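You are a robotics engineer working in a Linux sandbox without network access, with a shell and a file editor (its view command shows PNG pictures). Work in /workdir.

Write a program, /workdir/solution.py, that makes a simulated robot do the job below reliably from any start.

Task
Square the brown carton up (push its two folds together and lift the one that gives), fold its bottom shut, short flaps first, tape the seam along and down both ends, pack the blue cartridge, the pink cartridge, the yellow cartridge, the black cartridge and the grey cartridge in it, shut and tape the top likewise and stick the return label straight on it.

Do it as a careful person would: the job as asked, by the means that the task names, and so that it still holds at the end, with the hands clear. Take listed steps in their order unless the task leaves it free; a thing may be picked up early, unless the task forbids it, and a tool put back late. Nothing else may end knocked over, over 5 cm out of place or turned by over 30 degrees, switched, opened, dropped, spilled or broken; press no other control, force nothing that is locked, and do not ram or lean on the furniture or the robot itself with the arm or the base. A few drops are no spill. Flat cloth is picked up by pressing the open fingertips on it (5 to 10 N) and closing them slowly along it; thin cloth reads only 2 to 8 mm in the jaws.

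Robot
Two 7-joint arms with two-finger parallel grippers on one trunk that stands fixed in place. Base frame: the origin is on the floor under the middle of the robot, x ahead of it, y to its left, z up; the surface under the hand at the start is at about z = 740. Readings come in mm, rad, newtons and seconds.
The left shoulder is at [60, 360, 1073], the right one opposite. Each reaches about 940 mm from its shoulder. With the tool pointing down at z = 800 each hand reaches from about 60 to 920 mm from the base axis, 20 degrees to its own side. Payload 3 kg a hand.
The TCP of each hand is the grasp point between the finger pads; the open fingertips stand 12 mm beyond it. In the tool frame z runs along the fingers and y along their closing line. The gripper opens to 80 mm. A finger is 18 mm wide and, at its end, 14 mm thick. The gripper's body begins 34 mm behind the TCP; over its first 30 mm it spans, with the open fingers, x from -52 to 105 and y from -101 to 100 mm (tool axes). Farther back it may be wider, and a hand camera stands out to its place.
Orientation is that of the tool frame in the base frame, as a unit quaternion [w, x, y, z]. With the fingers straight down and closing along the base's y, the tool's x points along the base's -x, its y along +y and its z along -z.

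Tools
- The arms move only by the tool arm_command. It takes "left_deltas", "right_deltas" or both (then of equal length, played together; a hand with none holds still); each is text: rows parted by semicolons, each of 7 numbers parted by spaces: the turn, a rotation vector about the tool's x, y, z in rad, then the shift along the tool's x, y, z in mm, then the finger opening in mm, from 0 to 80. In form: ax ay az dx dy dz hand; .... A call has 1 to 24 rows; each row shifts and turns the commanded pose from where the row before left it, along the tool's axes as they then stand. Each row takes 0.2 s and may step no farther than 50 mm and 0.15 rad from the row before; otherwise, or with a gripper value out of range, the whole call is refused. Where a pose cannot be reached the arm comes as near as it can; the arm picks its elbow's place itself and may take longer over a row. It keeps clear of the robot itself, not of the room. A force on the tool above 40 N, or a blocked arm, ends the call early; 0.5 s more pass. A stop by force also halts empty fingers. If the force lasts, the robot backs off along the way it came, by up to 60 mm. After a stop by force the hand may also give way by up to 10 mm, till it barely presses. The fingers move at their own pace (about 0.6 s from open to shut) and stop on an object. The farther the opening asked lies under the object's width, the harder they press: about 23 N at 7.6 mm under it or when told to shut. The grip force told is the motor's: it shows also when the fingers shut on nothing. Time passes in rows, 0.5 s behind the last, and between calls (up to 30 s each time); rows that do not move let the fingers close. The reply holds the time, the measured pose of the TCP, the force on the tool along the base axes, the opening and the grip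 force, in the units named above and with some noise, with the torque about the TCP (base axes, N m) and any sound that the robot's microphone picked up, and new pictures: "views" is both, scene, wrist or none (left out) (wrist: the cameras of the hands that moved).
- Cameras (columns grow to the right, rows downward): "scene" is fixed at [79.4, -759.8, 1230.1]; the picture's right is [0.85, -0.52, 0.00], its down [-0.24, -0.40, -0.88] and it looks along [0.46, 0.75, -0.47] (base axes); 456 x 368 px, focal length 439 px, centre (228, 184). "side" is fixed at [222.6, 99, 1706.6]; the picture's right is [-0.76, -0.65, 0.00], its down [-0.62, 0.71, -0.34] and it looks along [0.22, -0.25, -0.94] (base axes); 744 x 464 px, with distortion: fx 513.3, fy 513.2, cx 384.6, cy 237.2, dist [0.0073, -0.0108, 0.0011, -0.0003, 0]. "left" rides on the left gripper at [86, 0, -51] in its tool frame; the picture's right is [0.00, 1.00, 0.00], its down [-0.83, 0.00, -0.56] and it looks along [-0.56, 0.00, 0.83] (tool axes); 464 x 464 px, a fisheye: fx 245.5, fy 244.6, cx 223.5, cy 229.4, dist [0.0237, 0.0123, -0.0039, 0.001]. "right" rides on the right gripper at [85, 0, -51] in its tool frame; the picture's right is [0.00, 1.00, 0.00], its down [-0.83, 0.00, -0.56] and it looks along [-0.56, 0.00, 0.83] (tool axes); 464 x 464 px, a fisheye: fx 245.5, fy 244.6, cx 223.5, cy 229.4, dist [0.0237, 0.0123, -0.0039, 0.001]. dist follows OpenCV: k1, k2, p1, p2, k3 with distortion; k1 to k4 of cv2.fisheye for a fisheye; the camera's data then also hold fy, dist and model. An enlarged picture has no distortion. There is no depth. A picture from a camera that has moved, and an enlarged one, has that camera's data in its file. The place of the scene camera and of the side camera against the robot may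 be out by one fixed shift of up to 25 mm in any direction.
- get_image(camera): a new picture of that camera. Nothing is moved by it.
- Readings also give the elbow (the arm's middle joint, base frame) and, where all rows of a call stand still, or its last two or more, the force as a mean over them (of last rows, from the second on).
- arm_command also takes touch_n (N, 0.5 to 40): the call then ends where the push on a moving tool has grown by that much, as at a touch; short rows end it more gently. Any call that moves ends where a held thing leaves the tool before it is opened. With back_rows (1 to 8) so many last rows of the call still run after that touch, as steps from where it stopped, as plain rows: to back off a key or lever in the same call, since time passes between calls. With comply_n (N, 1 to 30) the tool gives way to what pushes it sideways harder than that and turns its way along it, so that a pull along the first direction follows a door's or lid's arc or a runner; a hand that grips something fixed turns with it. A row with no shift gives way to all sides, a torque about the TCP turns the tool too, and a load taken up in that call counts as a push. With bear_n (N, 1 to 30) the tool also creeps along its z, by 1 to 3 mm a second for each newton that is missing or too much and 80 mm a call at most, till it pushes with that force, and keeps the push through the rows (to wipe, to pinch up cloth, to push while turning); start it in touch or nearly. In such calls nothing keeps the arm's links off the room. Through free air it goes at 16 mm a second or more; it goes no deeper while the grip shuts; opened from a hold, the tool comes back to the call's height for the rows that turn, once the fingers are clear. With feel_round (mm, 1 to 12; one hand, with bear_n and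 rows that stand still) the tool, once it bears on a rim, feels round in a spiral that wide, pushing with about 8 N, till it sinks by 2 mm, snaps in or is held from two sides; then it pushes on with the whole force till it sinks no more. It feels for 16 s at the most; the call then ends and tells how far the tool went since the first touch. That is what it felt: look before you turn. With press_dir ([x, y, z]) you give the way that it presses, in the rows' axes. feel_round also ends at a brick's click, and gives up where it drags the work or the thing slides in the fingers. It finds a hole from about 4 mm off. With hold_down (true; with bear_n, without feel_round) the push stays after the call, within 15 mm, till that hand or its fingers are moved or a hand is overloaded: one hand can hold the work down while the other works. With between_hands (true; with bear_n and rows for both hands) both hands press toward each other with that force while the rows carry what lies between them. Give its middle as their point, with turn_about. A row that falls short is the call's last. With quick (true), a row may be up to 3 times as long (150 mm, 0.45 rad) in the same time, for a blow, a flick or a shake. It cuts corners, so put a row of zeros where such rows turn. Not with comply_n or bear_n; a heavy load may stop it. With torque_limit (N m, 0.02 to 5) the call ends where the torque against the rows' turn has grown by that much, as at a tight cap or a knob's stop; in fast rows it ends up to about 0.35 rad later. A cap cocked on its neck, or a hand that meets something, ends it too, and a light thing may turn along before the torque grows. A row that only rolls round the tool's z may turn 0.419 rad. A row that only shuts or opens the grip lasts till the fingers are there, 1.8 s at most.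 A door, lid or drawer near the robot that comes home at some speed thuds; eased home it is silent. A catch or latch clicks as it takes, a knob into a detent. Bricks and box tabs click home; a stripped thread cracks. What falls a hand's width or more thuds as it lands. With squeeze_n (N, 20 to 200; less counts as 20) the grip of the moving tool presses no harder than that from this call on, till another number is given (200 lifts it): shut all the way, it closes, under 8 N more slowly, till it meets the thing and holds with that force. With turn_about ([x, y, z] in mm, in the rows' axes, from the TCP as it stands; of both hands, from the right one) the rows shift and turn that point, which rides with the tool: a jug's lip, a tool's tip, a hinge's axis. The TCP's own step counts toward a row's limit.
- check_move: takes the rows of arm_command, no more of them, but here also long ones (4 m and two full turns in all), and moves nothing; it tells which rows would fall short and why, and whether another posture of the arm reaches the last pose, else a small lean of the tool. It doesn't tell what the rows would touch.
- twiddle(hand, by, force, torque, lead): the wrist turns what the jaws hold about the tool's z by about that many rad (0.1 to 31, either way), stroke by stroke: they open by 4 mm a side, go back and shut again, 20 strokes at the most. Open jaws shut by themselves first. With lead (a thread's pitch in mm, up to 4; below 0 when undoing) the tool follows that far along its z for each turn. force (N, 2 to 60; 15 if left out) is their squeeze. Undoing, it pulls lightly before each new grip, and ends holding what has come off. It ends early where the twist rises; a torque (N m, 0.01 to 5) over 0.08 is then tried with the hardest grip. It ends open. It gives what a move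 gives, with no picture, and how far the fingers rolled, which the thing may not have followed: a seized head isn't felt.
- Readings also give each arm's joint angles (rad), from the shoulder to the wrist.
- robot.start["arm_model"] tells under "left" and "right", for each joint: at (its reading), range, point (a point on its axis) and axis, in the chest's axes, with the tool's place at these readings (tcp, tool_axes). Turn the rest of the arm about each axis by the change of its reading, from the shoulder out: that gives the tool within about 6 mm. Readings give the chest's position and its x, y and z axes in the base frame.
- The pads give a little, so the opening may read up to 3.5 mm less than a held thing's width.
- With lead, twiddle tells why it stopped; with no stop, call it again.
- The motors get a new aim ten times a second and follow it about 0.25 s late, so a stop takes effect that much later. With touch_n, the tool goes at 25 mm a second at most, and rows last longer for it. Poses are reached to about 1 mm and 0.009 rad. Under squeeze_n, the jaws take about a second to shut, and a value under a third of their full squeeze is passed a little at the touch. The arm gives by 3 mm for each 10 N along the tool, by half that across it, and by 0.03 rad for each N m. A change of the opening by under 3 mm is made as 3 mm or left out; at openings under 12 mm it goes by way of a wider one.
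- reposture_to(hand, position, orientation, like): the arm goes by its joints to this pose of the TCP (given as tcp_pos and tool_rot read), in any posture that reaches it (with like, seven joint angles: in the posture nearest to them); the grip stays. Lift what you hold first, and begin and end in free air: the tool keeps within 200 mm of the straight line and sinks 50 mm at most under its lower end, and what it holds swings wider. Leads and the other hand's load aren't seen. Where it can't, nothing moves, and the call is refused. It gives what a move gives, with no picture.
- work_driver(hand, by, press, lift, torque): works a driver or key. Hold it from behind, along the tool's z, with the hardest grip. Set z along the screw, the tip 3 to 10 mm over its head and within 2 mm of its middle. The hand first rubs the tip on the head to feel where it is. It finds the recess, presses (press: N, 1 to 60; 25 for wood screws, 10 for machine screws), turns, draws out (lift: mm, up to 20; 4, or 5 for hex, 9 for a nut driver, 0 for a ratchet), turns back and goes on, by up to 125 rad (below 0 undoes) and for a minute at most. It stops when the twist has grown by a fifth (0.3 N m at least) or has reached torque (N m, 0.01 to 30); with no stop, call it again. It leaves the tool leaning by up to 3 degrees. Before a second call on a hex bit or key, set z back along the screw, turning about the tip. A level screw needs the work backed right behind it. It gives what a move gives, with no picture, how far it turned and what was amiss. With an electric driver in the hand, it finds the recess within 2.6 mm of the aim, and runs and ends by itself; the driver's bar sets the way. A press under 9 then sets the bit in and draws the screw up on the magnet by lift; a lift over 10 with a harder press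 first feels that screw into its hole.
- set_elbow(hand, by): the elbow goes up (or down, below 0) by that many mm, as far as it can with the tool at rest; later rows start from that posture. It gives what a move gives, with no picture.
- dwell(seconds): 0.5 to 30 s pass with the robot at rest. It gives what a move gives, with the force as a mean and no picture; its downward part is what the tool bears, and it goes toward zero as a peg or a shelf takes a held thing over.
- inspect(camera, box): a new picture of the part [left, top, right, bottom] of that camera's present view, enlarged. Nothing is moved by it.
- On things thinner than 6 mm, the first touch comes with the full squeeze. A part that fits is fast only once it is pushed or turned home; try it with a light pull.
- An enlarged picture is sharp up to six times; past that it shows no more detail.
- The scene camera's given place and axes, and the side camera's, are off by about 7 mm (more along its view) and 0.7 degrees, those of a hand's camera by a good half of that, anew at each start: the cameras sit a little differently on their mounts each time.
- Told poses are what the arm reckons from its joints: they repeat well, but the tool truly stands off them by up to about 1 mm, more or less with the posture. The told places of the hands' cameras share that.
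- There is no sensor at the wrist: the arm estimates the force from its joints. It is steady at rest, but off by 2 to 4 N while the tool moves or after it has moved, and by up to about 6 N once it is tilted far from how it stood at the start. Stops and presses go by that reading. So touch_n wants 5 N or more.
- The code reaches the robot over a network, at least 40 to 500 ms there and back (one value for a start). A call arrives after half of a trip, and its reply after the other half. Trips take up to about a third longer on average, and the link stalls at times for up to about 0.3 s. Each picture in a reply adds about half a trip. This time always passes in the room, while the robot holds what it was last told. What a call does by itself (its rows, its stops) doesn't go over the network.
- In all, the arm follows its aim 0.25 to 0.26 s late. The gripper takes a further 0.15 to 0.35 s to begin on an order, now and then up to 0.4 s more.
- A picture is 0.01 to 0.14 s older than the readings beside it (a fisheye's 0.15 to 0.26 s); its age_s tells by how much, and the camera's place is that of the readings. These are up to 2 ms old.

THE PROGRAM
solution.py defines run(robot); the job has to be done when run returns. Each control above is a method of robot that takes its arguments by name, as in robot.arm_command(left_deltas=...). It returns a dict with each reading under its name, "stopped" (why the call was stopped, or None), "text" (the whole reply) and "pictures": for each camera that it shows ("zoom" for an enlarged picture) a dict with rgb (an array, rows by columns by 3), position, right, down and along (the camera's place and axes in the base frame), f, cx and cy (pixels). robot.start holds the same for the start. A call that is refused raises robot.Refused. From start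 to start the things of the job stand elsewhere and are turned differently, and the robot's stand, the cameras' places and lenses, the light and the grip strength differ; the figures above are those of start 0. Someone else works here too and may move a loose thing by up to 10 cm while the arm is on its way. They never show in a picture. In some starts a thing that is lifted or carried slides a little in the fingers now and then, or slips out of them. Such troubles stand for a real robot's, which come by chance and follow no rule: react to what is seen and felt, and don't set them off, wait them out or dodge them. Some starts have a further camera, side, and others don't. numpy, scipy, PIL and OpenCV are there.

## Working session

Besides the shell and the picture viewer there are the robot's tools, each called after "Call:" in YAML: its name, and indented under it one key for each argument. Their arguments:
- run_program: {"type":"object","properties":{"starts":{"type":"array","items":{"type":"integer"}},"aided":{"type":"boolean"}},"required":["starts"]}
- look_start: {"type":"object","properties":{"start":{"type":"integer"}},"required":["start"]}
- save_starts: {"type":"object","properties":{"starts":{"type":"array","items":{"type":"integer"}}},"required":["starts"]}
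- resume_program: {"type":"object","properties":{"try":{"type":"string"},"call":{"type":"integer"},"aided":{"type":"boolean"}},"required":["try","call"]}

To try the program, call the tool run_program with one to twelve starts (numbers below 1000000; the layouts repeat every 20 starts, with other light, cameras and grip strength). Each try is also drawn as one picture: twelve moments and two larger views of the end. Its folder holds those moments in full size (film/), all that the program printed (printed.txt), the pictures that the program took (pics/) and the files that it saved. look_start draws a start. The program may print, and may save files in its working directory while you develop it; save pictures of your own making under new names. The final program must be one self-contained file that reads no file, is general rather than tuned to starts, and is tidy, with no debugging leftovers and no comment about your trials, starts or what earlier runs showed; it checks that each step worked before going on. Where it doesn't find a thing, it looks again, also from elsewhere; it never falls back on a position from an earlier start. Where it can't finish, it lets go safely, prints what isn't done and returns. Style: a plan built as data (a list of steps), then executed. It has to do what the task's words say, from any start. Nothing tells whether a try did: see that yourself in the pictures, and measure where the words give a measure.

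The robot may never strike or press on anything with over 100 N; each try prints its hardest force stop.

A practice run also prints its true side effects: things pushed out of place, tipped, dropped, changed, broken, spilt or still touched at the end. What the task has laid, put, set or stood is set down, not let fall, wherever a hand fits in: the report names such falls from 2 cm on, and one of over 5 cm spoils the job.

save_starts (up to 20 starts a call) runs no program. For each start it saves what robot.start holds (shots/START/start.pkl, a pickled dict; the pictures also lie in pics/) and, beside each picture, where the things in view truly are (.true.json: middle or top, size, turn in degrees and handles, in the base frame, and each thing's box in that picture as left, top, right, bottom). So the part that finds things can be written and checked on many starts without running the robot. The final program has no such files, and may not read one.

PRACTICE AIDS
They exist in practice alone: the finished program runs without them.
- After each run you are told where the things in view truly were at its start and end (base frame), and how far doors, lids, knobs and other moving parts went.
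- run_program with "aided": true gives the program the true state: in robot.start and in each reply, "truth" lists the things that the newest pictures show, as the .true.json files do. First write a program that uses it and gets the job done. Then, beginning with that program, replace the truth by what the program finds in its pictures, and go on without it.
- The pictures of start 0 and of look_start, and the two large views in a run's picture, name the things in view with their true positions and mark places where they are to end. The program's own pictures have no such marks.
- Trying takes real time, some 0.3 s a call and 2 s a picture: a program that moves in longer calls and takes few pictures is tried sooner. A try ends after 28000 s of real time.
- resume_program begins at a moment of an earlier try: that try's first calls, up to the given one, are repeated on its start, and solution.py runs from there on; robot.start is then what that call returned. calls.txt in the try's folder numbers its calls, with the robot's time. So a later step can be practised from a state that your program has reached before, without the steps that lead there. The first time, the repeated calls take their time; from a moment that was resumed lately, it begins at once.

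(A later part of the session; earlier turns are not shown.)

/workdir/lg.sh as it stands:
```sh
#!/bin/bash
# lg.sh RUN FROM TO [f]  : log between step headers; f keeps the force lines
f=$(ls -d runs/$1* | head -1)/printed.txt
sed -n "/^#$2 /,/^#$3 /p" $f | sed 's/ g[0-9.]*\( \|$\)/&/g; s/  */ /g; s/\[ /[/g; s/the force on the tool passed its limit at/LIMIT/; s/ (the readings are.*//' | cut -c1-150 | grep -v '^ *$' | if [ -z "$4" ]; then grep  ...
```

```bash
cd /workdir; sed -n 330,640p src/e_job.py
```

```text
        require(self.gun_sits_well(), 'the gun has slipped')

    def gun_sits_well(self):
        """Note how the gun has turned between the fingers, and tell whether it can still be worked."""
        droop = np.clip(gun_droop(self.eyes.view('right'), self.arms.pose('right')), -10, 22)
        self.grasp = self.grasp._replace(R=leaning(-X, droop, -X))
        return 17 < self.arms.width('right') < 26 and -10 < droop < 12

    def tape(self):
        """Shut the long flaps and tape them together, then run the tape up one end, along and down the other."""
        arms, carton = self.arms, self.carton
        box, rim, start = carton.place, carton.rim, min(carton.near, carton.far, 74)
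        self.hopes = [carton.with_flaps(short=90, long=90)]

        def poses(stations):
            return [gun_working(box, rim, self.grasp, *station) for station in stations]

        def run(*stations, step, swing=0.14):
            arms.move(right=poses(stations), step=step, swing=swing, hold=2)
            require(17 < arms.width('right') < 27, 'the gun has turned in the fingers')

        def bear_on_seam(hanging):
            for height in range(19, 0, -3):
                run((-104, height, 5), step=3)
                push = arms.force('right')[2] - hanging
                if push > 7:
                    self.grasp = self.grasp.moved(-X * (height - 10 + (push - 11) / 3))
                    return
            raise Trouble('the roller does not meet the seam')

        def along_and_down():
            run((-104, 10, 5), (106, 10, 5), step=8)
            run((106, 22, 5), (END + 6, 22, 65), (END + 6, -6, 65), step=10)
            run((END - 4, -12, 65), step=3)
            run((END - 4, -38, 65), step=3)
            run((END + 4, -50, 65), (END + 4, -50, 35), step=4, swing=0.08)
            run((END + 40, -50, 35), (END + 40, 90, 10), (60, 130, 0), step=15)

        up = -20, 0, 9          # banked toward the robot, the wrist keeps clear of what stands behind the carton
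        give = np.interp(arms.reading['right_finger_force'], [20, 32], [9, 0])      # of the gun in a weak grip
        holding = [holding_down(box, rim, angle) for angle in sweep(start, 90, 8)]
        arms.approach(left=[holding[0].moved(Z * 15), *holding])
        arms.move(left=holding + [holding[-1].moved(Z * -9)], step=4, hold=2)
        arms.bring(rim + 330, right=poses([(0, 130, 0), (-END - 15, 60, *up), (-END, -35, *up), (-104, 10, 5),
                                           (106, 22, 5), (END + 6, 22, 65), (END - 4, -38, 65)]))
        require(self.gun_sits_well(), 'the gun has slipped')
        shutting = [(-104, 12 + FLAP * cos(angle), 5, WIDTH / 2 + 4 - FLAP * sin(angle))
                    for angle in sweep(start, 82, 8)]
        run((-104, shutting[0][1] + 20, *shutting[0][2:]), step=20)
        hanging = arms.force('right')[2]
        run(*shutting, step=5)
        bear_on_seam(hanging)
        along_and_down()
        require(self.gun_sits_well(), 'the gun has slipped')
        run((-END - 15, 90, *up), (-END - 12, -35, *up), step=20)
        run((-END + 8 + give, give / 2 - 35, *up), step=3)
        run((-END + 8 + give, give / 2 - 13, *up), step=3)
        run((-END - 6, -4, *up), (-END - 6, 35, *up), (-104, 35, 5), (-104, 25, 5), step=5)
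        bear_on_seam(arms.force('right')[2])
        along_and_down()

    def lay_gun_down(self):
        """Lay the gun in its place, or farther out if something is in the way."""
        arms, high = self.arms, self.carton.rim + 330
        arms.rise('right', height=high)
        arms.shift(Z * 50, 'left', step=10, slack=50)
        if arms.width('right') < 10:
            return
        arms.bring(high, right=self.gun_way(self.gun_home)[::-1])
        arms.park('left')
        self.gun_sits_well()
        for aside in (0, 42):
            place = self.gun_home._replace(y=self.gun_home.y - aside)
            way = self.gun_way(place)
            arms.move(right=way[1 if aside else -1:0:-1], step=14, swing=0.06, slack=100)
            if not arms.move(right=way[0], step=25, touch=8):
                break
        self.release_gun()
        self.gun = place

    def return_gun(self):
        if self.put_back:
            self.lay_gun_down()
        self.put_back = None
        self.find_gun()

    def check_tape(self):
        self.slide_to(self.spot)
        arms, carton = self.arms, self.carton
        require(min(carton.near, carton.far) > 62, 'the tape does not hold the flaps')
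        views = self.eyes.look(**{hand: looking(carton.place.shifted(yaw=90 + 90 * side), 300, carton.rim - TABLE + 190)
                                  for hand, side in SIDE.items()})
        self.seen = arms.reading
        bare = [name for name, contrast in tape_contrasts(views, carton.place, carton.rim).items() if contrast < 0.25]
        require(not bare, 'there is no tape on ' + ', '.join(bare))

    def flip(self):
        arms, box, goal = self.arms, self.look().place, self.spot
        if self.carton.rim == RIM_UPRIGHT:
            return
        low, high, down = RIM_INVERTED + CARD - 62, TABLE + 195, TABLE + 62
        options = []
        for roll in (180, -180):
            way = [rolling(box, np.interp(pitch, [0, 45], [high, low + 25]), -3, pitch, 0) for pitch in (45, 30, 15, 0)]
            way += [rolling(box.toward(goal, share), high, -3, 0, roll * share) for share in np.linspace(0, 1, 13)[1:]]
            way += [rolling(goal, np.interp(pitch, [-25, 0], [down + 25, high]), -3, pitch, roll)
                    for pitch in (-12, -25)]
            options.append((arms.strain(**by_hand(way[::2])), roll, way))
        _, roll, way = min(options, key=lambda option: option[0])
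        start = rolling(box, low, -3, 45, 0)

        def turn_back():
            done = np.argmax([np.trace(pair['left'].R.T @ arms.aim['left'].R) for pair in way])
            arms.move(**by_hand([*way[done::-1], start]), step=10, slack=30)
            self.part_hands()

        arms.approach(**by_hand([rolling(box, low, 18, 45, 0), *way]))
        self.put_back = turn_back
        arms.move(**start, step=5, hold=2)
        arms.move(**by_hand(way), step=20, swing=0.12, hold=2, slack=15)
        require((arms.force('right') - arms.force('left')) @ goal.u > 4, 'the carton is no longer between the hands')
        self.put_back, self.carton = self.part_hands, Carton(goal, RIM_UPRIGHT, 90, 0, 0, 0, 0)
        arms.move(**rolling(goal, down, -3, -25, roll), step=4, hold=2)
        self.put_back = None
        arms.move(**by_hand([rolling(goal, down + rise, gap, -25, roll) for rise, gap in ((0, 5), (25, 25))]), step=6)
        arms.rise(*HANDS)
        self.look()

    def spread(self):
        self.slide_to(self.spot)
        arms, carton = self.arms, self.carton
        box, rim, start = carton.place, carton.rim, max(carton.near, carton.far)
        self.hopes = [carton.with_flaps(long=-82)]
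        way = [inside_long_flaps(box, rim, angle) for angle in sweep(start, -140, 8)]
        arms.approach(**by_hand([inside_long_flaps(box, rim, start, gap=18), *way]))
        arms.move(**by_hand(way), step=8)
        arms.wait(6)
        arms.move(**by_hand([inside_long_flaps(box, rim, angle) for angle in sweep(-132, -60, 8)]), step=12)
        carton = self.look()
        require(max(carton.near, carton.far) < -55, 'a long flap stands up again')

    def best_pinch(self, colour):
        """The best pinch on a cartridge, and how clear it is of the things around."""
        around = [*self.around(colour), standing(self.tray, 2000, 2000, 0, TABLE),
                  standing(self.carton.place, LENGTH + 2 * CARD, WIDTH + 2 * CARD, TABLE, RIM_UPRIGHT + FLAP)]
        options = []
        for pinch, drawback in cartridge_pinches(self.loose[colour]):
            clearance = min(thing.distances(hand_outline(pinch)).min() for thing in around)
            drawback += 5 * sum(np.linalg.norm(miss.point(-50 * Z) - pinch.point(-50 * Z)) < 12 for miss in self.misses)
            options.append((drawback - 2 * min(clearance, 4), clearance, pinch))
        options = sorted(options, key=lambda option: option[0])[:20]
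        return min(options, key=lambda option: option[0] + self.arms.strain(**{self.packer: option[2:]}))[1:]

    def take_cartridge(self, colour, pinch):
        """Pinch a cartridge and lift it. Returns how it sits in the hand."""
        arms, hand, cartridge = self.arms, self.packer, self.loose[colour]
        self.misses.append(pinch)
        arms.approach(**{hand: [pinch.moved(Z * 45), pinch]})
        if arms.move(**{hand: pinch}, step=5, touch=8):
            require(arms.pose(hand).p[2] < pinch.p[2] + 5, 'the fingers met something on their way down')
            arms.shift(Z * 1.5, hand)
        held = Block((cartridge.p - arms.pose(hand).p) @ pinch.R, pinch.R.T @ cartridge.R, CARTRIDGE)
        require(abs(arms.grip(hand, 0) - np.ptp(held.corners()[:, 1])) < 4, 'the cartridge is not between the fingers')
        self.misses = []

        def put_back():
            if arms.grip(hand, 0) < 10:
                self.loose[colour] = cartridge._replace(p=arms.pose(hand).point(held.p))
            else:
                arms.approach(**{hand: [pinch.moved(Z * 30).opened(0)]})
                arms.move(**{hand: pinch.opened(0)}, step=4, touch=6)

        self.put_back = put_back
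        arms.shift(Z * 50, hand, step=12)
        return held

    def stow(self, held):
        """Lower the held cartridge between the others, push those toward the long walls with it and let it go."""
        arms, hand, box = self.arms, self.packer, self.carton.place
        _, width, _ = np.ptp(held.corners(), axis=0)
        limit = 44.5 - width / 2                        # the fingers keep clear of the walls
        entry = np.clip((self.gap[1] - self.gap[-1]) / 2, -limit, limit)
        pushes = held.corners()[:, 2].max() > 48        # low enough not to tip the others over
        arms.approach(**{hand: [in_carton(box, hand, held, entry, 50), in_carton(box, hand, held, entry)]})
        for w in np.clip(entry + np.array([0, 5, -5, 10, -10]), -limit, limit):
            arms.move(**{hand: in_carton(box, hand, held, w, 45)}, step=10)
            if not arms.move(**{hand: in_carton(box, hand, held, w, 3)}, step=5, touch=7):
                break
        for side in (-1, 1) if self.rows[-1] else (-1,):
            room = WIDTH / 2 - 2 - self.rows[side] if pushes else self.gap[side] - 3
            w = side * min(limit, room - width / 2)
            arms.move(**{hand: in_carton(box, hand, held, w, 3)}, step=6)
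            self.gap[side] = side * w + width / 2
        arms.move(**{hand: in_carton(box, hand, held, w)}, step=3, hold=1)
        require(arms.width(hand) > width - 4, 'the cartridge has slipped')
        self.put_back = None
        self.rows[side] += width
        self.gap[side] -= width
        arms.grip(hand, width + 9)
        arms.move(**{hand: in_carton(box, hand, held, w / 2, 60, width + 9)}, step=15)

    def note_packed(self):
        """Look into the carton, and strike off the cartridges that have turned up in it."""
        box = self.look().place
        for colour in list(self.loose):
            shown = contents(self.eyes.views.values(), box, colour)
            if shown > self.shown.get(colour, np.inf) + 3.5:
                del self.loose[colour]

    def pack(self, colour):
        """Pack a cartridge; if another one hems it in, that one goes first."""
        self.note_packed()
        while colour in self.loose:
            self.arms.park(*set(HANDS) - {self.packer})
            self.find_cartridge(colour)
            pinches = {name: self.best_pinch(name) for name, other in self.loose.items()
                       if other and np.linalg.norm(other.p - self.loose[colour].p) < 75}
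            taken = colour if pinches[colour][0] > -1 else max(pinches, key=lambda name: pinches[name][0])
            self.shown = {taken: contents(self.eyes.views.values(), self.carton.place, taken)}
            self.stow(self.take_cartridge(taken, pinches[taken][1]))
            self.note_packed()
            require(taken not in self.loose, 'the %s cartridge is not to be seen in the carton' % taken)

    def label_spot(self):
        """On the nearer long flap, along the seam."""
        return self.carton.place.shifted(w=-44)

    def take_label(self, spot):
        """Peel the label off its feeder. Returns the side that the hand's camera is on."""
        arms = self.arms
        label = self.eyes.find('label', 'left', self.feeder.shifted(-33), lambda place: [looking(place, 125, 275)],
                               match_label)
        side = min((-1, 1), key=lambda side: arms.carrying_strain(
            'left', [taking_label(label, side)[0].raised(TABLE + 260), *taking_label(label, side)],
            laying_label(spot, side)))
        way = taking_label(label, side)
        arms.approach(TABLE + 260, left=way)
        arms.move(left=way[1], step=8, hold=1)
        arms.move(left=way[2:4], hold=3)
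        arms.move(left=way[4], hold=5)
        arms.move(left=way[5:], step=5, hold=2)
        return side

    def lay_label(self):
        arms = self.arms
        self.look()
        spot = self.label_spot()
        if match_label(self.eyes.views.values(), spot, RIM_UPRIGHT + CARD):
            return
        arms.park('right')
        side = self.take_label(spot)
        way = laying_label(spot, side)
        arms.approach(TABLE + 260, left=way)
        arms.move(left=way[1:], step=5, hold=2)
        arms.approach(TABLE + 260, right=[dabbing(spot, 30, 20), dabbing(spot, -48, 0)])
        arms.move(right=[dabbing(spot, 30, lift) for lift in DAB[:-1]], step=4, hold=1)
        arms.move(left=laying(spot, side, 42, 14, 8), step=2, hold=5)
        arms.move(left=[laying(spot, side, 60, 14, 8), laying(spot, side, 80, 40, 8)], step=3, hold=2)
        arms.move(left=laying(spot, side, 160, 200, 8))
        arms.shift(Z * 12, 'right')
        arms.move(right=[dabbing(spot, u, lift) for u in (10, -10, -30, -48) for lift in DAB], step=25)

    def find_label(self):
        spot = self.label_spot()
        views = self.eyes.scan('right', [looking(spot.shifted(yaw=105), 30, 330)])
        label = match_label(views, spot, RIM_UPRIGHT + CARD)
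        require(label, 'the label is not on the carton')
        return label

    def press_label(self):
        arms = self.arms
        arms.park('left')
        label = self.find_label()
        arms.approach(TABLE + 260, right=[dabbing(label, 40, 15, 10), dabbing(label, -48, 0)])
        for grip, spots in ((10, (40, 18, -4, -26, -48)), (40, (-48, -26, -4, 18, 40))):
            arms.move(right=dabbing(label, spots[0], 8, grip), step=8, hold=4)
            arms.move(right=[dabbing(label, u, lift, grip) for u in spots for lift in DAB], step=25)
        require(self.find_label().near(self.label_spot(), 25, 8), 'the label does not lie straight on the carton')

    def finish(self):
        self.arms.park(*HANDS)


# back: how many earlier steps to redo if this one fails; needed: whether the later ones depend on it
Step = namedtuple('Step', 'name action arguments back needed', defaults=((), 0, True))


def shutting(part):
    return [Step('fold the short %s flaps' % part, Job.fold_short),
            Step('fold the long %s flaps' % part, Job.fold_long, back=1),
            Step('take the tape gun for the %s' % part, Job.take_gun),
            Step('tape the %s' % part, Job.tape, back=1),
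            Step('put the tape gun back after the %s' % part, Job.return_gun, needed=False),
            Step('check the tape on the %s' % part, Job.check_tape, back=3)]


PLAN = [
    Step('find the things', Job.survey),
    Step('slide the flat carton clear', Job.centre_flat),
    Step('push the folds together and open the carton', Job.square),
    Step('square the carton', Job.overfold, back=1),
    Step('stand the carton bottom up', Job.stand_up, back=2),
    *shutting('bottom'),
    Step('turn the carton over', Job.flip),
    Step('spread the long top flaps', Job.spread),
    *(Step('pack the %s cartridge' % colour, Job.pack, (colour,)) for colour in COLOURS),
    *shutting('top'),
    Step('lay the label on the carton', Job.lay_label),
    Step('press the label down', Job.press_label, back=1),
    Step('take the hands clear', Job.finish),
]
```

```bash
cd /workdir; cat src/a_base.py src/d_poses.py
```

```text
"""Square up a flat carton, tape its bottom, pack five cartridges, tape its top and label it.

Lengths are in mm, angles in degrees and forces in N, all in the robot's base frame.
"""
import itertools
from collections import Counter, namedtuple

import cv2
import numpy as np
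from scipy.optimize import least_squares
from scipy.spatial.transform import Rotation

# ------------------------------------------------------------------ sizes

TABLE = 740.0
SAFE = TABLE + 330                  # a hand at this height clears everything on the table
LENGTH, WIDTH, DEPTH = 220.0, 150.0, 102.0      # the carton between its creases
CARD, FLAP = 3.5, 75.0              # thickness of the card, length of a flap
RIM_INVERTED = TABLE + FLAP + DEPTH     # creases of the upper long flaps, bottom up
RIM_UPRIGHT = TABLE + CARD + DEPTH - 2      # the same, standing on its shut bottom
FLOOR = TABLE + 2 * CARD            # inside the upright carton
SHORT_DROP = 4.0                    # the short flaps are creased this much lower
CARTRIDGE = np.array([84.0, 24.0, 40.0])
STICKER = np.array([6.5, 0.0, 0.0]), np.array([61.0, 24.0, 31.0])      # middle and size, on both sides of it
CHIP = np.array([-31.0, 0.0, 0.0]), np.array([12.0, 12.0, 40.0])        # the same, on its top
HANDLE = 20.0                       # width of the top of the tape gun's handle
HANDLE_HEIGHT = 29.0                # of its middle, while the gun lies on its side plate
LABEL = np.array([100.0, 64.0])
LABEL_HEIGHT = TABLE + 75           # of the label in its feeder
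TIP = 12.0                          # the fingertips stand this far beyond the TCP
FINGER = 14.0                       # thickness of a fingertip
WRIST = 210.0, 88.0                 # the wrist's middle lies this far behind the TCP and off the tool's axis
REACH = 700.0                       # from the shoulder to the wrist's middle
CAMERA = np.array([86.0, 0.0, -51.0])       # in the tool frame
CAMERA_TILT = 34.0                  # its view leans this far from the fingers toward the tool's -x
COLOURS = ('blue', 'pink', 'yellow', 'black', 'grey')
ATTEMPTS = 4                        # at any one step
HANDS = ('left', 'right')
SIDE = {'left': -1, 'right': 1}
PARKED = {'left': np.array([480, 400, SAFE + 20]), 'right': np.array([400, -650, SAFE + 20])}
X, Y, Z = np.eye(3)


class Trouble(Exception):
    """A step did not work."""


def require(condition, complaint):
    if not condition:
        raise Trouble(complaint)


# ------------------------------------------------------------------ geometry

def sin(angle):
    return np.sin(np.radians(angle))


def cos(angle):
    return np.cos(np.radians(angle))


def wrap(angle, period=360):
    return (angle + period / 2) % period - period / 2


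def unit(vector):
    return np.asarray(vector, float) / np.linalg.norm(vector)


def heading(yaw):
    return np.array([cos(yaw), sin(yaw), 0.0])


def yaw_of(vector):
    return np.degrees(np.arctan2(vector[1], vector[0]))


def turn(axis, angle):
    return Rotation.from_rotvec(unit(axis) * np.radians(angle)).as_matrix()


def rotation_vector(matrix):
    return Rotation.from_matrix(matrix).as_rotvec()


def axes(z, x):
    """Orientation with the given z axis and its x axis as near to x as can be."""
    z = unit(z)
    y = unit(np.cross(z, x))
    return np.column_stack([np.cross(y, z), y, z])


def leaning(toward, tilt, x):
    """Orientation of a hand that points down and leans its wrist toward a direction."""
    return axes(-Z * cos(tilt) - toward * sin(tilt), x)


def sweep(start, end, step):
    return np.linspace(start, end, int(np.ceil(abs(end - start) / step)) + 1)


class Place(namedtuple('Place', 'x y yaw')):
    """A place on the table with its axes: u along the yaw and w to the left of it."""

    @property
    def u(self):
        return heading(self.yaw)

    @property
    def w(self):
        return heading(self.yaw + 90)

    def at(self, u=0.0, w=0.0, z=0.0):
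        return np.array([self.x, self.y, z]) + self.u * u + self.w * w

    def shifted(self, u=0.0, w=0.0, yaw=0.0):
        return Place(*self.at(u, w)[:2], self.yaw + yaw)

    def toward(self, other, share):
        return Place(*(a + (b - a) * share for a, b in zip(self, other)))

    def distance(self, other):
        return np.hypot(self.x - other.x, self.y - other.y)

    def near(self, other, distance, angle):
        return self.distance(other) < distance and abs(wrap(self.yaw - other.yaw)) < angle


class Pose(namedtuple('Pose', 'p R grip')):
    """Position, orientation and opening of a hand."""

    def moved(self, shift):
        return self._replace(p=self.p + shift)

    def raised(self, height):
        return self.moved(Z * max(0.0, height - self.p[2]))

    def opened(self, grip):
        return self._replace(grip=grip)

    def turned(self, local, angle):
        return self._replace(R=self.R @ turn(local, angle))

    def point(self, local):
        return self.p + self.R @ local


class Block(namedtuple('Block', 'p R size')):
    """Middle, axes and size of a square block."""

    def corners(self):
        return self.p + (np.array(list(itertools.product((-0.5, 0.5), repeat=3))) * self.size) @ self.R.T

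    def distances(self, points):
        beyond = np.abs((points - self.p) @ self.R) - self.size / 2
        return np.linalg.norm(np.maximum(beyond, 0), axis=1) + np.minimum(beyond.max(1), 0)


def standing(place, length, width, low, high):
    return Block(place.at(z=(low + high) / 2), turn(Z, place.yaw), np.array([length, width, high - low]))


def pose_with(local, point, R, grip):
    """The pose that puts a point given in the tool frame on a point in the room."""
    return Pose(point - R @ np.asarray(local, float), R, grip)


def tips_on(point, R, grip, normal):
    """The pose in which both fingertips touch a surface with their edges on both sides of a point."""
    edge = -8 * np.clip(normal @ R[:, 0] / 0.15, -1, 1)
    return pose_with((edge, 0, TIP - 1), point, R, grip)


def by_hand(pairs):
    """Turn a list of {hand: pose} into {hand: list of poses}."""
    return {hand: [pair[hand] for pair in pairs] for hand in pairs[0]}


# ------------------------------------------------------------------ where the hands go

def pressing_flat(flat, lift):
    """Fingertips of both hands on top of the flat carton."""
    return {hand: tips_on(flat.at(110 * side, 0, TABLE + 11.3 + 1.3 * side + lift),
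                          leaning(side * flat.u, 20 + 5 * side, -flat.u), 60, Z) for hand, side in SIDE.items()}


def fold_line(angle):
    """Where along the flat carton its rising fold is kept while it opens."""
    return (LENGTH + WIDTH) / 2 + np.interp(angle, [35, 60], [0, 20])


def backstop(flat, angle, squeeze):
    """The left hand against the fold that stays on the table."""
    tilt = np.interp(angle, [41, 85], [0, 33])
    u = fold_line(angle) - LENGTH - WIDTH * cos(angle) + squeeze
    height = TABLE + np.interp(angle, [28, 40], [2, 4.5]) + 18 * sin(tilt)
    return pose_with((-9, 0, TIP), flat.at(u, 0, height), leaning(-flat.u, tilt, -flat.u), 50)


def between_folds(flat, angle, squeeze):
    """Both hands against the two folds of the carton, which is opened to an angle."""
    fold = flat.at(fold_line(angle) - squeeze / 2, 0, TABLE + 9 + WIDTH * sin(angle))
    return {'left': backstop(flat, angle, squeeze / 2), 'right': pose_with((-9, 0, 0), fold, axes(-Z, flat.u), 50)}


def astride_fold(flat, crease, angle, press=0, wider=0):
    """The right fingers astride the raised fold, whose wall is hinged at u = crease."""
    steep, gap = np.interp(angle, [25, 55], [72, 60]), 24
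    inset = gap / sin(steep) if angle < steep else gap * (sin(steep) + cos(steep) * cos(angle) / sin(angle))
    u = crease + (WIDTH - press) * cos(angle) + CARD * sin(angle) - inset
    roof = flat.at(u, 0, TABLE + 2 * CARD + (WIDTH - press) * sin(angle))
    return pose_with((0, (gap + wider) / 2, TIP), roof, leaning(flat.u, 90 - steep, -flat.w), gap + wider)


def standing_up(tube, angle, goal, hand, skew):
    """A pinch on the upper bottom flap of the lying carton, and the way that stands it up at goal."""
    side = SIDE[hand]
    ahead = tube.w * cos(skew) - side * tube.u * sin(skew)
    flap = tube.at(WIDTH * cos(angle) + 50 * side, 10 - DEPTH / 2 - FLAP, TABLE + 1.5 * CARD + WIDTH * sin(angle))
    pinch = Pose(flap, axes(ahead, side * tube.u), 0)
    middle = tube.shifted(WIDTH / 2 * cos(angle))
    path = []
    for share in np.linspace(0, 1, 13):
        place, pitch = middle.toward(goal, share), 90 * share
        R = turn(Z, place.yaw - tube.yaw) @ turn(tube.u, -pitch)
        height = TABLE + 15 + (CARD + WIDTH / 2) * cos(pitch) + (DEPTH / 2 + FLAP) * sin(pitch)
        offset = pinch.p - middle.at(z=TABLE + CARD + WIDTH / 2)
        path.append(Pose(place.at(z=height) + R @ offset, R @ pinch.R, 0))
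    return pinch, path


def on_flap(hinge, inward, x, angle, reach, tilt, grip, face=1, gap=0):
    """The inner fingertip on the outer (face 1) or inner (face -1) side of a flap that leans inward by angle."""
    R = leaning(-inward, tilt, x)
    inner = np.sign(R[:, 1] @ inward)
    along = inward * sin(angle) + Z * cos(angle)
    normal = face * (Z * sin(angle) - inward * cos(angle))
    if face > 0 and angle < -tilt:
        edge = hinge + along * FLAP + normal * CARD / 2 - inward * gap
        return pose_with((0, inner * (grip / 2 + FINGER), TIP - 15), edge, R, grip)
    clear = (CARD if face > 0 else 0) + FINGER / 2 * abs(R[:, 1] @ normal) + gap
    return pose_with((0, inner * (grip + FINGER) / 2, TIP), hinge + along * reach + normal * clear, R, grip)


def on_short_flaps(box, rim, shear, angle, gap=0):
    across = box.w * sin(shear) + box.u * cos(shear)
    reach, tilt = np.interp(angle, [90, 130], [50, 42]), np.interp(angle, [110, 152], [25, 15])
    return {hand: on_flap(box.at(side * LENGTH / 2, 0, rim - SHORT_DROP), -side * np.cross(across, Z), -across,
                          angle, reach, tilt, 80, gap=gap) for hand, side in SIDE.items()}


def on_long_flaps(box, rim, angle, gap=0):
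    reach = np.interp(angle, [-15, 20, 70], [60, 48, 40])
    tilt, grip = np.interp(angle, [-20, 15], [15, 35]), np.interp(angle, [-70, -25], [10, 80])
    return {hand: on_flap(box.at(0, side * WIDTH / 2, rim), -side * box.w, side * box.u,
                          angle, reach, tilt, grip, gap=gap) for hand, side in SIDE.items()}


def inside_long_flaps(box, rim, angle, gap=0):
    tilt, grip = np.interp(angle, [-70, -30], [15, 25]), np.interp(angle, [-90, -30], [40, 80])
    return {hand: on_flap(box.at(0, side * WIDTH / 2, rim), -side * box.w, side * box.u,
                          angle, 55, tilt, grip, face=-1, gap=gap) for hand, side in SIDE.items()}


def squeezing(box, height, gap, ends, tilt):
    """Both hands against the end walls or the long walls of the carton."""
    across, half = (box.u, LENGTH / 2) if ends else (box.w, WIDTH / 2)
    return {hand: tips_on(box.at(z=height) + side * across * (half + CARD + gap),
                          leaning(side * across, tilt, side * across), 60, side * across)
            for hand, side in SIDE.items()}


def rolling(box, height, gap, pitch, roll):
    """Both hands against the end walls, pitched down from level and rolled about the carton's length."""
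    poses = {}
    for hand, side in SIDE.items():
        out = side * box.u
        R = turn(box.u, roll) @ leaning(out, 90 - pitch, out * sin(pitch) - Z * cos(pitch))
        poses[hand] = tips_on(box.at(side * (LENGTH / 2 + CARD + gap), 0, height), R, 60, out)
    return poses


def holding_down(box, rim, angle):
    """The left fingertips on the nearer long flap, clear of the seam."""
    spot = box.at(0, 22 * sin(angle) - CARD * cos(angle) - WIDTH / 2, rim + 22 * cos(angle) + CARD * sin(angle))
    return tips_on(spot, leaning(-box.w, 55, Z), 70, Z)


ROLLER = np.array([223.0, -32.0, 29.0])     # in the gun's frame: from the handle's middle, on the table
END = LENGTH / 2 + CARD + 12                # along the carton, where the roller's middle is as it touches an end wall
GUN_OUTLINE = (120, 25, 52), (-61, 0, 10), (223, -32, 12)      # circles round its roll, its butt and its roller
GUN_GRASP = Pose(np.array([54.0, 0.0, 30.0]), axes(-Z, -X), 0)


def gun_lying(place, grasp, lift=0):
    """The right hand on the gun that lies on the table."""
    return Gun(*place, HANDLE_HEIGHT + lift).holding(grasp)


def gun_raising(place, grasp, aloft, yaw):
    """The way on which the lying gun is lifted and swung till it hangs head down, where its weight can't turn it."""
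    way = [gun_lying(place, grasp, lift) for lift in (30, 170)]
    for share in np.linspace(0, 1, 6)[1:]:
        turned = place.shifted(yaw=wrap(yaw - place.yaw) * share)
        R = turn(turned.w, 90 * share) @ gun_lying(turned, grasp).R
        way.append(Pose(way[1].p + (aloft - way[1].p) * [share, share, np.sqrt(share)], R, 0))
    return way


def on_butt(place, a, height, lean):
    """The right hand near the butt of a gun that points along a place, leaning toward its head."""
    return Pose(place.at(a, 0, TABLE + height), leaning(place.u, lean, -place.u), 0)


def tipping_gun(home):
    """The way on which a gun that hangs by its butt is swung past upright and laid down on its other side."""
    back = home.shifted(yaw=180)
    arc = [on_butt(back, 305 * cos(angle) - 255, 30 * cos(angle) + 292 * sin(angle), 15 + angle * 0.4)
           for angle in sweep(78, 2, 8)]
    return [on_butt(back, -190, 310, -10), on_butt(back, -190, 310, 46), *arc]


def fetching(gun, home):
    """The pinch on a fallen gun, opened to the width it holds, and ways that lay it on its plate, the best first."""
    goals = home, home.shifted(60), home.shifted(-60), home.shifted(170, 0, 180)
    if gun.rest == ON_PLATE:
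        return gun._replace(roll=0).holding(GUN_GRASP).opened(22), [[gun_lying(home, GUN_GRASP, z) for z in (100, 25)]]
    if gun.rest == OVERTURNED:
        pinch = on_butt(gun.place, -42, max(17, gun.height - 42 * sin(gun.slope)), -6 - gun.slope)
        return pinch.opened(22), [tipping_gun(goal) for goal in goals]
    height, slope, roll = gun.rest              # on edge: it is set down leaning, so that it tips over
    grasp = Pose(np.array([114, 27 + 35 * sin(roll), 28]), axes(-Y * roll, -X), 54)
    if gun.rest == ON_HEAD:
        grasp = Pose(np.array([20, 0, HANDLE_HEIGHT]), axes(heading(70), -X), 34)
    return (gun.holding(grasp).opened(grasp.grip),
            [[Gun(*goal.shifted(w=-35 * sin(roll)), height + z, slope, roll / 2).holding(grasp) for z in (100, 30)]
             for goal in goals])


def carrying(start, end, turns):
    """The way between two poses, on which the hand makes so many whole turns more than it has to."""
    swing = rotation_vector(end.R @ start.R.T)
    return [Pose(start.p + (end.p - start.p) * share,
                 turn(Z, 360 * turns * share) @ Rotation.from_rotvec(swing * share).as_matrix() @ start.R, 0)
            for share in np.linspace(0, 1, 7)]


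def gun_working(box, rim, grasp, along, height, lean, aside=0, bank=0):
    """The right hand with the gun's roller over the seam, its handle leaning ahead."""
    R = turn(box.u, bank) @ turn(box.w, lean) @ axes(box.w, -Z)
    return Pose(box.at(along, aside, rim + CARD + height) + R @ (grasp.p - ROLLER), R @ grasp.R, 0)


def hand_outline(pose):
    """Points on the outside of a hand: fingertips, fingers, body, drive, camera and wrist."""
    finger = pose.grip / 2 + np.array([0, 0.5, 1]) * FINGER
    parts = (((-9, 0, 9), finger, (TIP, 0)), ((-9, 9), finger[2:] + 10, (-22,)), ((-20, 20), range(1, 102, 20), (-34,)),
             ((-52,), (16,), (-44, -78)), ((90, 105), (13,), (-47, -66)), ((-45, 45), (0, 30), (-100, -150, -200)))
    points = np.array([point for part in parts for point in itertools.product(*part)])
    return pose.p + np.r_[points, points * [1, -1, 1]] @ pose.R.T


def cartridge_pinches(cartridge):
    """Pinches on the corners of a cartridge, each with its drawbacks. With a slant, its other end hangs low."""
    slants = {27: 0, 36: 1, 45: 2, 54: 3, 18: 4, 9: 6, 0: 7}
    for (closing, other), s, t, slant in itertools.product(((1, 2), (2, 1)), (-1, 1), (-1, 1), slants):
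        along, down = cartridge.R[:, 0] * s, cartridge.R[:, other] * t
        R = axes(down * cos(slant) + along * sin(slant), along * cos(slant) - down * sin(slant))
        p = cartridge.p - (along * CARTRIDGE[0] + down * CARTRIDGE[other]) / 2 + R @ (15 * sin(45 - slant) + 1, 0, 6)
        if -R[2, 2] > cos(50) and (cartridge.p - p) @ R[:, 2] > 10:
            for room in (18, 13, 8):
                yield Pose(p, R, CARTRIDGE[closing] + room), slants[slant] + 4 * closing - room / 5 - along[1] / 2


def in_carton(box, hand, held, w, lift=0, grip=0):
    """A hand as deep in the open carton as it fits with the cartridge that is given in its frame."""
    height = max(TABLE + 75, FLOOR + 1 + held.corners()[:, 2].max())
    u = np.clip(9 - held.p[0], -45, -7)
    return Pose(box.at(SIDE[hand] * u, w, height + lift), axes(-Z, SIDE[hand] * box.u), grip)


def label_pinch(label, side, back, lift, grip):
    """The left fingers at the end of the label that stands out of its feeder, with the camera on one side."""
    return Pose(label.at(-46 - back, 0, TABLE + 78 + lift), leaning(-label.u, 30, side * label.w), grip)


def taking_label(label, side):
    """The way on which the lower finger gets under the label's end, bends it up, and the hand peels it off."""
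    stations = (19, 22, 40), (0, 0, 40), (-2, 3, 25), (-3, 8, 14), (-3, 18, 0), (-10, 42, 0), (-30, 107, 0)
    return [label_pinch(label, side, *station) for station in stations]


def laying(spot, side, back, lift, grip=0):
    """The left fingertips with the label's end, behind and above the spot that its middle is to lie on."""
    return pose_with(TIP * Z, spot.at(-back, 0, RIM_UPRIGHT + CARD + lift), leaning(-spot.u, 45, side * spot.w), grip)


def laying_label(spot, side):
    """The way on which the label's free end meets the carton, and the rest is swung down about it."""
    arc = [laying(spot, side, np.sqrt(92 ** 2 - lift ** 2) - 50, lift) for lift in (72, 62, 50, 40, 30, 20, 12)]
    return [laying(spot, side, 20, 95), *arc]


DAB = 5, 2.5, 0.5, -1.5, -3.5, -3.5, 5      # heights of the fingertips in one gentle press


def dabbing(spot, u, lift, grip=30):
    """The right fingertips on the label."""
    return tips_on(spot.at(u, 0, RIM_UPRIGHT + CARD + lift), leaning(spot.u, 25, spot.u), grip, Z)
```

```bash
cd /workdir; ./lg.sh 114_start75 24 26 f | head -70; echo ------; ./lg.sh 114_start78 24 26 f | head -70
```

```text
#24 lay_label @576 t1260
 576 label NOT FOUND ([408.0, 129.0, 815.0])
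 582 label (409 129 8) err 0.8 0.3 0.0
 588 l [371 124 844] F[3 1 2] g0.2/41 stopped in row 5 (left hand): LIMIT 40 N
FAILED 588 [('lay_label', 1940), ('take_label', 1929)]
Could not lay the label on the carton: stopped in row 5 (left hand): LIMIT 40 N
#24 lay_label @591 t1291
 596 carton 0.58 (436 -314 -111) s91 L90 88 S90 90 err -1.7 0.9 0.8 | wall 89 90 90 90 90
 596 label NOT FOUND ([440.0, -151.0, 1147.0])
 600 label (441 159 18) err -84.5 -71.3 8.5
 604 label NOT FOUND ([408.0, 107.0, 913.0])
 608 label NOT FOUND ([370.0, -35.0, 913.0])
 612 label NOT FOUND ([370.0, 181.0, 913.0])
 616 label NOT FOUND ([480.0, 72.0, 913.0])
 620 label NOT FOUND ([259.0, 74.0, 913.0])
FAILED 620 [('lay_label', 1940), ('take_label', 1920)]
Could not lay the label on the carton: the label is not to be seen
#24 lay_label @622 t1336
 627 carton 0.63 (435 -314 -111) s91 L90 88 S90 90 err -1.7 0.5 0.6 | wall 89 90 90 90 90
 627 label NOT FOUND ([435.0, -161.0, 1148.0])
 631 label (440 157 18) err -79.7 -74.4 11.5
 635 label (440 159 8) err 20.0 -56.8 61.0
 639 label (440 159 -2) err 11.6 -60.4 51.0
 643 label (439 166 -2) err -10.9 -65.0 34.0
 648 l [395 169 827] F[-4 5 1] g21.6/33 
 649 l [399 167 837] F[5 2 -8] g17.9/42 
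 650 l [410 167 882] F[1 1 0] g0.0/33 stopped in row 11 (left hand): the held thing left the tool; the commanded pose is now the measured one
FAILED 650 [('lay_label', 1940), ('take_label', 1930)]
Could not lay the label on the carton: stopped in row 11 (left hand): the held thing left the tool; the commanded pose is now the measured one
#24 lay_label @653 t1386
 658 carton 0.64 (435 -313 -111) s91 L90 89 S90 90 err -2.0 0.6 0.5 | wall 89 90 90 90 90
 658 label NOT FOUND ([355.0, 248.0, 740.0])
 662 label NOT FOUND ([355.0, 248.0, 740.0])
 666 label NOT FOUND ([355.0, 248.0, 740.0])
 670 label NOT FOUND ([355.0, 248.0, 740.0])
 674 label NOT FOUND ([355.0, 248.0, 740.0])
 678 label NOT FOUND ([355.0, 248.0, 740.0])
FAILED 678 [('lay_label', 1940), ('take_label', 1920)]
Could not lay the label on the carton: the label is not to be seen
LEFT 3
END t1427 [(24, 'stopped in row 5 (left hand): the force on the too'), (24, 'the label is not to be seen'), (24, 'stopped in row 11 (left hand): the h
------
#24 lay_label @539 t1297
 539 label NOT FOUND ([513.0, 210.0, 815.0])
 545 label (514 210 16) err 1.0 -0.4 0.0
 551 l [477 199 842] F[9 4 11] g1.5/34 
 refused 553 reposture_to left [403. -218. 1000.] it found no way there; nothing moved
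 refused 553 reposture_to left [403. -218. 1000.] it found no way there; nothing moved
 refused 553 reposture_to left [403. -138. 1000.] it found no way there; nothing moved
 refused 553 reposture_to left [403. -138. 1000.] it found no way there; nothing moved
 refused 553 reposture_to left [403. -58. 1000.] it found no way there; nothing moved
 refused 553 reposture_to left [403. -58. 1000.] it found no way there; nothing moved
 554 l [403 -219 1002] F[-1 0 -4] g0.2/33 
 555 l [404 -218 951] F[-2 0 -4] g0.2/34 
 556 l [402 -224 939] F[-2 0 -4] g0.2/34 
 557 l [402 -224 939] F[-2 0 -4] g0.2/34 
FAILED 557 [('lay_label', 1943), ('move', 310)]
Could not lay the label on the carton: the left hand fell short of its pose
 558 l [402 -224 939] F[-2 0 -4] g14.2 
 559 l [402 -223 1070] F[-3 -1 -5] g14.2 
 560 l [491 162 1248] F[-2 0 -4] g14.2 RP 
#24 lay_label @561 t1353
 566 carton 0.62 (436 -259 -109) s92 L89 85 S90 90 err 0.0 0.8 0.4 | wall 88 90 90 90 91
 566 label NOT FOUND ([437.0, -101.0, 1148.0])
 570 label (541 241 9) err -67.1 -76.5 0.0
 574 label NOT FOUND ([500.0, 194.0, 914.0])
 578 label NOT FOUND ([487.0, 44.0, 913.0])
 582 label NOT FOUND ([488.0, 264.0, 913.0])
 586 label NOT FOUND ([600.0, 155.0, 913.0])
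 590 label NOT FOUND ([377.0, 156.0, 913.0])
FAILED 590 [('lay_label', 1940), ('take_label', 1920)]
Could not lay the label on the carton: the label is not to be seen
#24 lay_label @592 t1404
 597 carton 0.74 (436 -260 -109) s92 L89 84 S90 90 err 0.4 0.4 0.2 | wall 88 90 90 90 91
 597 label NOT FOUND ([437.0, -103.0, 1148.0])
 601 label (541 242 14) err -71.9 -73.1 0.5
 605 label (542 239 29) err 9.7 -59.7 79.0
 609 label (539 251 28) err -47.4 -54.2 1.5
 614 l [498 228 828] F[-8 -4 2] g22.2/28 
 615 l [497 228 836] F[-7 -6 0] g13.5/31 
 616 l [508 236 869] F[-1 0 0] g0.4 stopped in row 7 (left hand): the held thing left the tool; the commanded pose is now the measured one
FAILED 616 [('lay_label', 1940), ('take_label', 1930)]
Could not lay the label on the carton: stopped in row 7 (left hand): the held thing left the tool; the commanded pose is now the measured one
#24 lay_label @619 t1451
 624 carton 0.73 (436 -259 -109) s92 L89 85 S90 90 err 0.3 0.3 0.1 | wall 88 90 90 90 91
 624 label NOT FOUND ([419.0, 277.0, 740.0])
 628 label NOT FOUND ([419.0, 277.0, 740.0])
 632 label NOT FOUND ([419.0, 277.0, 740.0])
 636 label NOT FOUND ([419.0, 277.0, 740.0])
 640 label NOT FOUND ([419.0, 277.0, 740.0])
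 644 label NOT FOUND ([419.0, 277.0, 740.0])
FAILED 644 [('lay_label', 1940), ('take_label', 1920)]
Could not lay the label on the carton: the label is not to be seen
LEFT 3
END t1495 [(24, 'the left hand fell short of its pose'), (24, 'the label is not to be seen'), (24, 'stopped in row 7 (left hand): the held thing left 
```

```bash
cd /workdir; ./lg.sh 114_start73 9 11 f | head -70; cat src/z_dev.py
```

```text
#9 return_gun @192 t491
 195 r [436 -488 1247] F[0 1 -4] g22.0/23 RP 
 199 droop 1.1 true -0.0 c [-35.1 17.1 0.3] grasp 51.1
 200 r [419 -486 1108] F[-1 -1 -4] g22.0/22 
 201 r [405 -485 940] F[0 -1 -5] g22.0/22 
 202 r [405 -485 918] F[0 0 0] g0.0/17 stopped in row 2 (right hand): the held thing left the tool; the commanded pose is now the measured one
FAILED 202 [('return_gun', 1772), ('lay_gun_down', 1765)]
Could not put the tape gun back after the bottom: stopped in row 2 (right hand): the held thing left the tool; the commanded pose is now the measured 
#9 return_gun @207 t526
 219 FALLEN None true None
 226 FALLEN None true None
 233 FALLEN None true None
 240 FALLEN None true None
 247 FALLEN None true None
FAILED 247 [('return_gun', 1774), ('find_gun', 1670)]
Could not put the tape gun back after the bottom: the tape gun is not to be seen
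#9 return_gun @249 t606
 261 FALLEN None true None
 268 FALLEN None true None
 275 FALLEN None true None
 282 FALLEN None true None
 refused 282 reposture_to right [98. -316. 1088.] it found no way there; nothing moved
 refused 282 reposture_to right [98. -316. 1088.] it found no way there; nothing moved
 refused 282 reposture_to right [98. -396. 1088.] it found no way there; nothing moved
 refused 282 reposture_to right [98. -396. 1088.] it found no way there; nothing moved
FAILED 284 [('return_gun', 1774), ('find_gun', 1670)]
Could not put the tape gun back after the bottom: the right hand fell short of its pose
#9 return_gun @285 t677
 refused 290 reposture_to right [176. -344. 1088.] it found no way there; nothing moved
 refused 290 reposture_to right [176. -344. 1088.] it found no way there; nothing moved
FAILED 295 [('return_gun', 1774), ('find_gun', 1670)]
Could not put the tape gun back after the bottom: the right hand fell short of its pose
#10 check_tape @296 t696
 301 carton 0.74 (435 -228 -129) s86 L90 93 S92 102 err -1.1 0.3 0.6 | wall 88 90 90 90 90
 305 l [366 -171 898] F[-6 5 1] g60.1 r [505 -285 900] F[8 -8 -1] g59.9 
 306 l [348 -151 898] F[-9 2 1] g60.2 r [522 -191 901] F[9 -5 0] g60.1 
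 313 carton 0.68 (436 -171 -103) s87 L88 90 S79 102 err -1.5 0.4 -0.0 | wall 88 90 90 90 90
 318 tape 11 9 8 9 9 10 11 10 11 11 12 11 9 9 8 8
#11 flip @318 t737


# ---- dev harness
import pickle, base64, traceback, zlib
np.set_printoptions(precision=1, suppress=True, linewidth=200)
LOG = []
class Counting:
    def __init__(s, robot, n): s._r, s.n = robot, n; s.start = dict(robot.start); s.Refused = robot.Refused; s.th = {}; s.peak = {}; s.t = 0
    def __getattr__(s, name):
        f = getattr(s._r, name)
        def g(**k):
            s.n += 1
            try: r = f(**k)
            except s.Refused as e:
                s.n -= 1; print('   refused', s.n, name, k.get('hand'), np.round(k.get('position', 0)), str(e)[:40]); raise
            for p in r.get('pictures', {}).values(): p['n'] = s.n
            s.th.update({t['name'].replace('brown carton ', ''): dict(t, n=s.n) for t in r.get('truth', [])})
            s.t = r.get('time_s', s.t)
            if name in ('arm_command', 'reposture_to'):
                hs = [h for h in HANDS if h + '_deltas' in k or k.get('hand') == h]
                big = max(np.linalg.norm(r[h + '_wrist_force']) for h in hs)
                if DEV.get('v', 0) > 2:
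                    t = {t['name'].replace('brown carton ', ''): t for t in s._r.get_image(camera='scene')['truth']}; s.n += 1
                    print('      T', t.get('brown carton', {}).get('centre'), t.get('brown carton', {}).get('tilt'), [(n[:2], v['now']) for n, v in t.items() if 'wall' in n][:1])
                if DEV.get('v', 0) > 1 or DEV.get('v') and big > 4 or r['stopped'] and 'as much as' not in r['stopped']:
                    print('  ', s.n, *['%s %s F%s g%.1f%s' % (h[0], np.round(r[h + '_tcp_pos']).astype(int), np.round(r[h + '_wrist_force']).astype(int), r[h + '_grip_width'], '/%.0f' % r[h + '_finger_force'] if r[h + '_finger_force'] > 3 else '') for h in hs], 'RP' if name == 'reposture_to' else '', (r['stopped'] or '')[:110])
            return r
        return g
    def fresh(s, k=2): return {n: t for n, t in s.th.items() if t['n'] > s.n - k}
def plain(o):
    if isinstance(o, tuple) and hasattr(o, '_fields'): return ('__nt', type(o).__name__, [plain(x) for x in o])
    if isinstance(o, dict): return {k: plain(v) for k, v in o.items()}
    if isinstance(o, (list, tuple)): return type(o)(plain(x) for x in o)
    return o
def rich(o):
    if isinstance(o, tuple) and len(o) == 3 and isinstance(o[0], str) and o[0] == '__nt': return globals()[o[1]](*[rich(x) for x in o[2]])
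    if isinstance(o, dict): return {k: rich(v) for k, v in o.items()}
    if isinstance(o, (list, tuple)): return type(o)(rich(x) for x in o)
    return o
def snapshot(job, robot):
    keep = lambda o: {k: v for k, v in vars(o).items() if k not in ('arms', 'eyes', 'robot', 'views', 'seen', 'put_back')}
    return zlib.compress(pickle.dumps(plain((robot.n, keep(job), keep(job.eyes), job.arms.aim, {k: v for k, v in job.arms.reading.items() if k not in ('pictures', 'text', 'truth', 'arm_model')}, robot.start['arm_model'], job.seen is job.arms.reading))))
def carton_error(c, t):
    if 'brown carton' not in t: return ''
    f = t['brown carton']; P = Place(*f['centre'][:2], c.place.yaw + wrap(f['yaw'] - c.place.yaw, 180))
    now = lambda n: '%.0f' % t[n]['now'] if n in t and 'now' in t[n] else '?'
    if c.rim:
        if 'back wall' not in t: return 'no back wall'
        P = Place(*(np.array(f['centre']) + t['back wall']['centre'])[:2] / 2, P.yaw); k = 'bottom' if c.rim > 880 else 'top'
        flaps = ' '.join(now('%s %s flap' % (n, k)) for n in ('front', 'back', 'left', 'right'))
    else: flaps = ''
    d = c.place.at() - P.at()
    return 'err %.1f %.1f %.1f | wall %s %s' % (d @ P.u, d @ P.w, c.place.yaw - P.yaw, now('left wall'), flaps)
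def spy(robot, job):
    G = globals()
    def wrapped(name, report):
        f = G[name]
        def g(*a):
            r = f(*a); t = robot.fresh(); views = [x for x in a if isinstance(x, View)] or [v for x in a if hasattr(x, '__iter__') and not isinstance(x, (str, tuple)) for v in (x.values() if isinstance(x, dict) else x) if isinstance(v, View)]
            LOG.append(plain((name, [(v.picture['n'], v.opening) for v in views], [x for x in a if isinstance(x, (str, float, Place, list)) and not (isinstance(x, list) and x and isinstance(x[0], View))], r, t)))
            m = report(r, t, *a)
            if m: print('   ', robot.n, m)
            return r
        G[name] = g
    def off(p, t, name, f):
        if not p: return 'NOT FOUND' + (' (%s)' % t[name]['centre'] if name in t else '')
        if name not in t: return '(%.0f %.0f %.0f)' % p
        T = f(Place(*t[name]['centre'][:2], t[name]['yaw'])); d = p.at() - T.at()
        return '(%.0f %.0f %.0f) err %.1f %.1f %.1f' % (*p, d @ T.u, d @ T.w, wrap(p.yaw - T.yaw, 180))
    wrapped('match_carton', lambda r, t, *a: 'carton %.2f (%.0f %.0f %.0f) s%.0f ' % (r[0], *r[1].place, r[1].shear) + ('L%.0f %.0f S%.0f %.0f ' % (r[1].near, r[1].far, r[1].left, r[1].right) if r[1].rim else '') + carton_error(r[1], t))
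    wrapped('match_gun', lambda r, t, v, s: 'gun ' + off(r, t, 'green tape gun', lambda p: p.shifted(-84.7, -17)))
    def fallen(r, t, v, s):
        T = robot.fresh(6).get('green tape gun'); tr = T and '%s y%d t%d' % (np.int32(T['centre']), T['yaw'], T.get('tilt', 0))
        return 'FALLEN %s true %s' % (r and np.int32(np.round(r)), tr) + (' err %s %.0f' % (np.int32(np.round(r.frame.point([84.7, 17, 29]) - T['centre'])), wrap(r.yaw - T['yaw'])) if r and T else '')
    wrapped('match_fallen_gun', fallen)
    def cart(r, t, v, c, spot, reach, *a):
        T = t.get(c + ' cartridge')
        if not r: return c + ' NOT FOUND %s' % (T and T['centre'])
        if reach != 90 and T and np.linalg.norm(r.p - T['centre']) < 6: return None
        return '%s %s tilt %.0f err %s' % (c, r.p.round(), np.degrees(np.arccos(min(1, abs(r.R[2, 2])))), T and r.p - T['centre'])
    wrapped('match_cartridge', cart)
    wrapped('match_label', lambda r, t, *a: 'label ' + off(r, t, 'return label', lambda p: p.shifted(yaw=90)))
    def inside(r, t, v, b, c):
        if c not in job.shown: return None
        d = {k: np.array(t[k + ' cartridge']['centre']) - b.at() for k in COLOURS if k + ' cartridge' in t}
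        return 'contents %s %.0f ' % (c, r - job.shown[c]) + ' '.join('%s(%.0f %.0f%s)' % (k[:3], x @ b.u, x @ b.w, ' z%.0f' % x[2] if abs(x[2] - 767) > 2 else '') for k, x in d.items() if np.hypot(*x[:2]) < 120)
    wrapped('contents', inside)
    wrapped('tape_contrasts', lambda r, t, *a: 'tape ' + ' '.join('%.0f' % (v * 10) for v in r.values()))
    def droop(r, t, v, P):
        g = t.get('green tape gun')
        if not g or 'handles' not in g: return 'droop %.1f' % r
        c, h = ((np.array(x) - P.p) @ P.R for x in (g['centre'], g['handles'][0]))
        return 'droop %.1f true %.1f c %s grasp %.1f' % (r, np.degrees((c[2] - h[2]) / 93), c, job.grasp.p[0])
    wrapped('gun_droop', droop)
def run(robot):
    robot = Counting(robot, 0); first = DEV.get('first', 0)
    if DEV.get('state'):
        robot.n, js, es, aim, reading, model, seen = rich(pickle.loads(zlib.decompress(base64.b64decode(DEV['state']))))
        robot.start.update(reading); robot.start['arm_model'] = model; robot.start.setdefault('chest position', [0, 0, 1073.])
    job = Job(robot); spy(robot, job)
    if DEV.get('state'):
        vars(job).update(js); vars(job.eyes).update(es); job.arms.aim = aim; job.seen = job.arms.reading if seen else None
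    class Stop(BaseException): pass
    def logged(i, step):
        def action(job, *a):
            import os
            k = 0
            while os.path.exists('state_%d%s.bin' % (i, 'abcdefghijklmnopqrstuvwxyz'[k - 1] if k else '')): k += 1
            open('state_%d%s.bin' % (i, 'abcdefghijklmnopqrstuvwxyz'[k - 1] if k else ''), 'wb').write(snapshot(job, robot))
            pickle.dump((LOG, job.eyes.mounts, job.eyes.whites), open('log.pkl', 'wb'))
            if i > DEV.get('last', 99): raise Stop
            DEV['step'] = step.action.__name__
            print('#%d %s @%d t%d' % (i, step.action.__name__, robot.n, robot.t))
            try: step.action(job, *a)
            except (Trouble, robot.Refused) as e:
                print('FAILED', robot.n, [(f.name, f.lineno) for f in traceback.extract_tb(e.__traceback__)][1:3]); DEV['fails'] = DEV.get('fails', []) + [(i, str(e)[:50])]
                if len(DEV['fails']) > DEV.get('f', 4): print(e); raise Stop
                raise
        return step._replace(action=action)
    try: left = carry_out(job, [logged(i, s) for i, s in enumerate(PLAN)], first); print('LEFT', len(left))
    except Stop: pass
    except Exception: print(traceback.format_exc()[-900:])
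    pickle.dump((LOG, job.eyes.mounts, job.eyes.whites), open('log.pkl', 'wb'))
    if 'extra' in globals(): extra(job, robot)
    if DEV.get('quiet', 1): print(' ' * 2000 + '\nEND t%d' % robot.t, DEV.get('fails', ''))

def look_at(robot, cam, p, zoom=5):
    c = robot.start.get('pictures', {}).get(cam) or DEV.setdefault(cam + 'pic', None) or robot.get_image(camera=cam)['pictures'][cam]
    DEV[cam + 'pic'] = c
    d = np.array(p) - c['position']; z = d @ c['along']; u = c['cx'] + c['f'] * (d @ c['right']) / z; v = c['cy'] + c['f'] * (d @ c['down']) / z
    H, W = c['rgb'].shape[:2]; w, h = W / zoom / 2, H / zoom / 2
    u, v = np.clip(u, w + 1, W - w - 1), np.clip(v, h + 1, H - h - 1)
    return robot.inspect(camera=cam, box=[int(u - w), int(v - h), int(u + w), int(v + h)])
```

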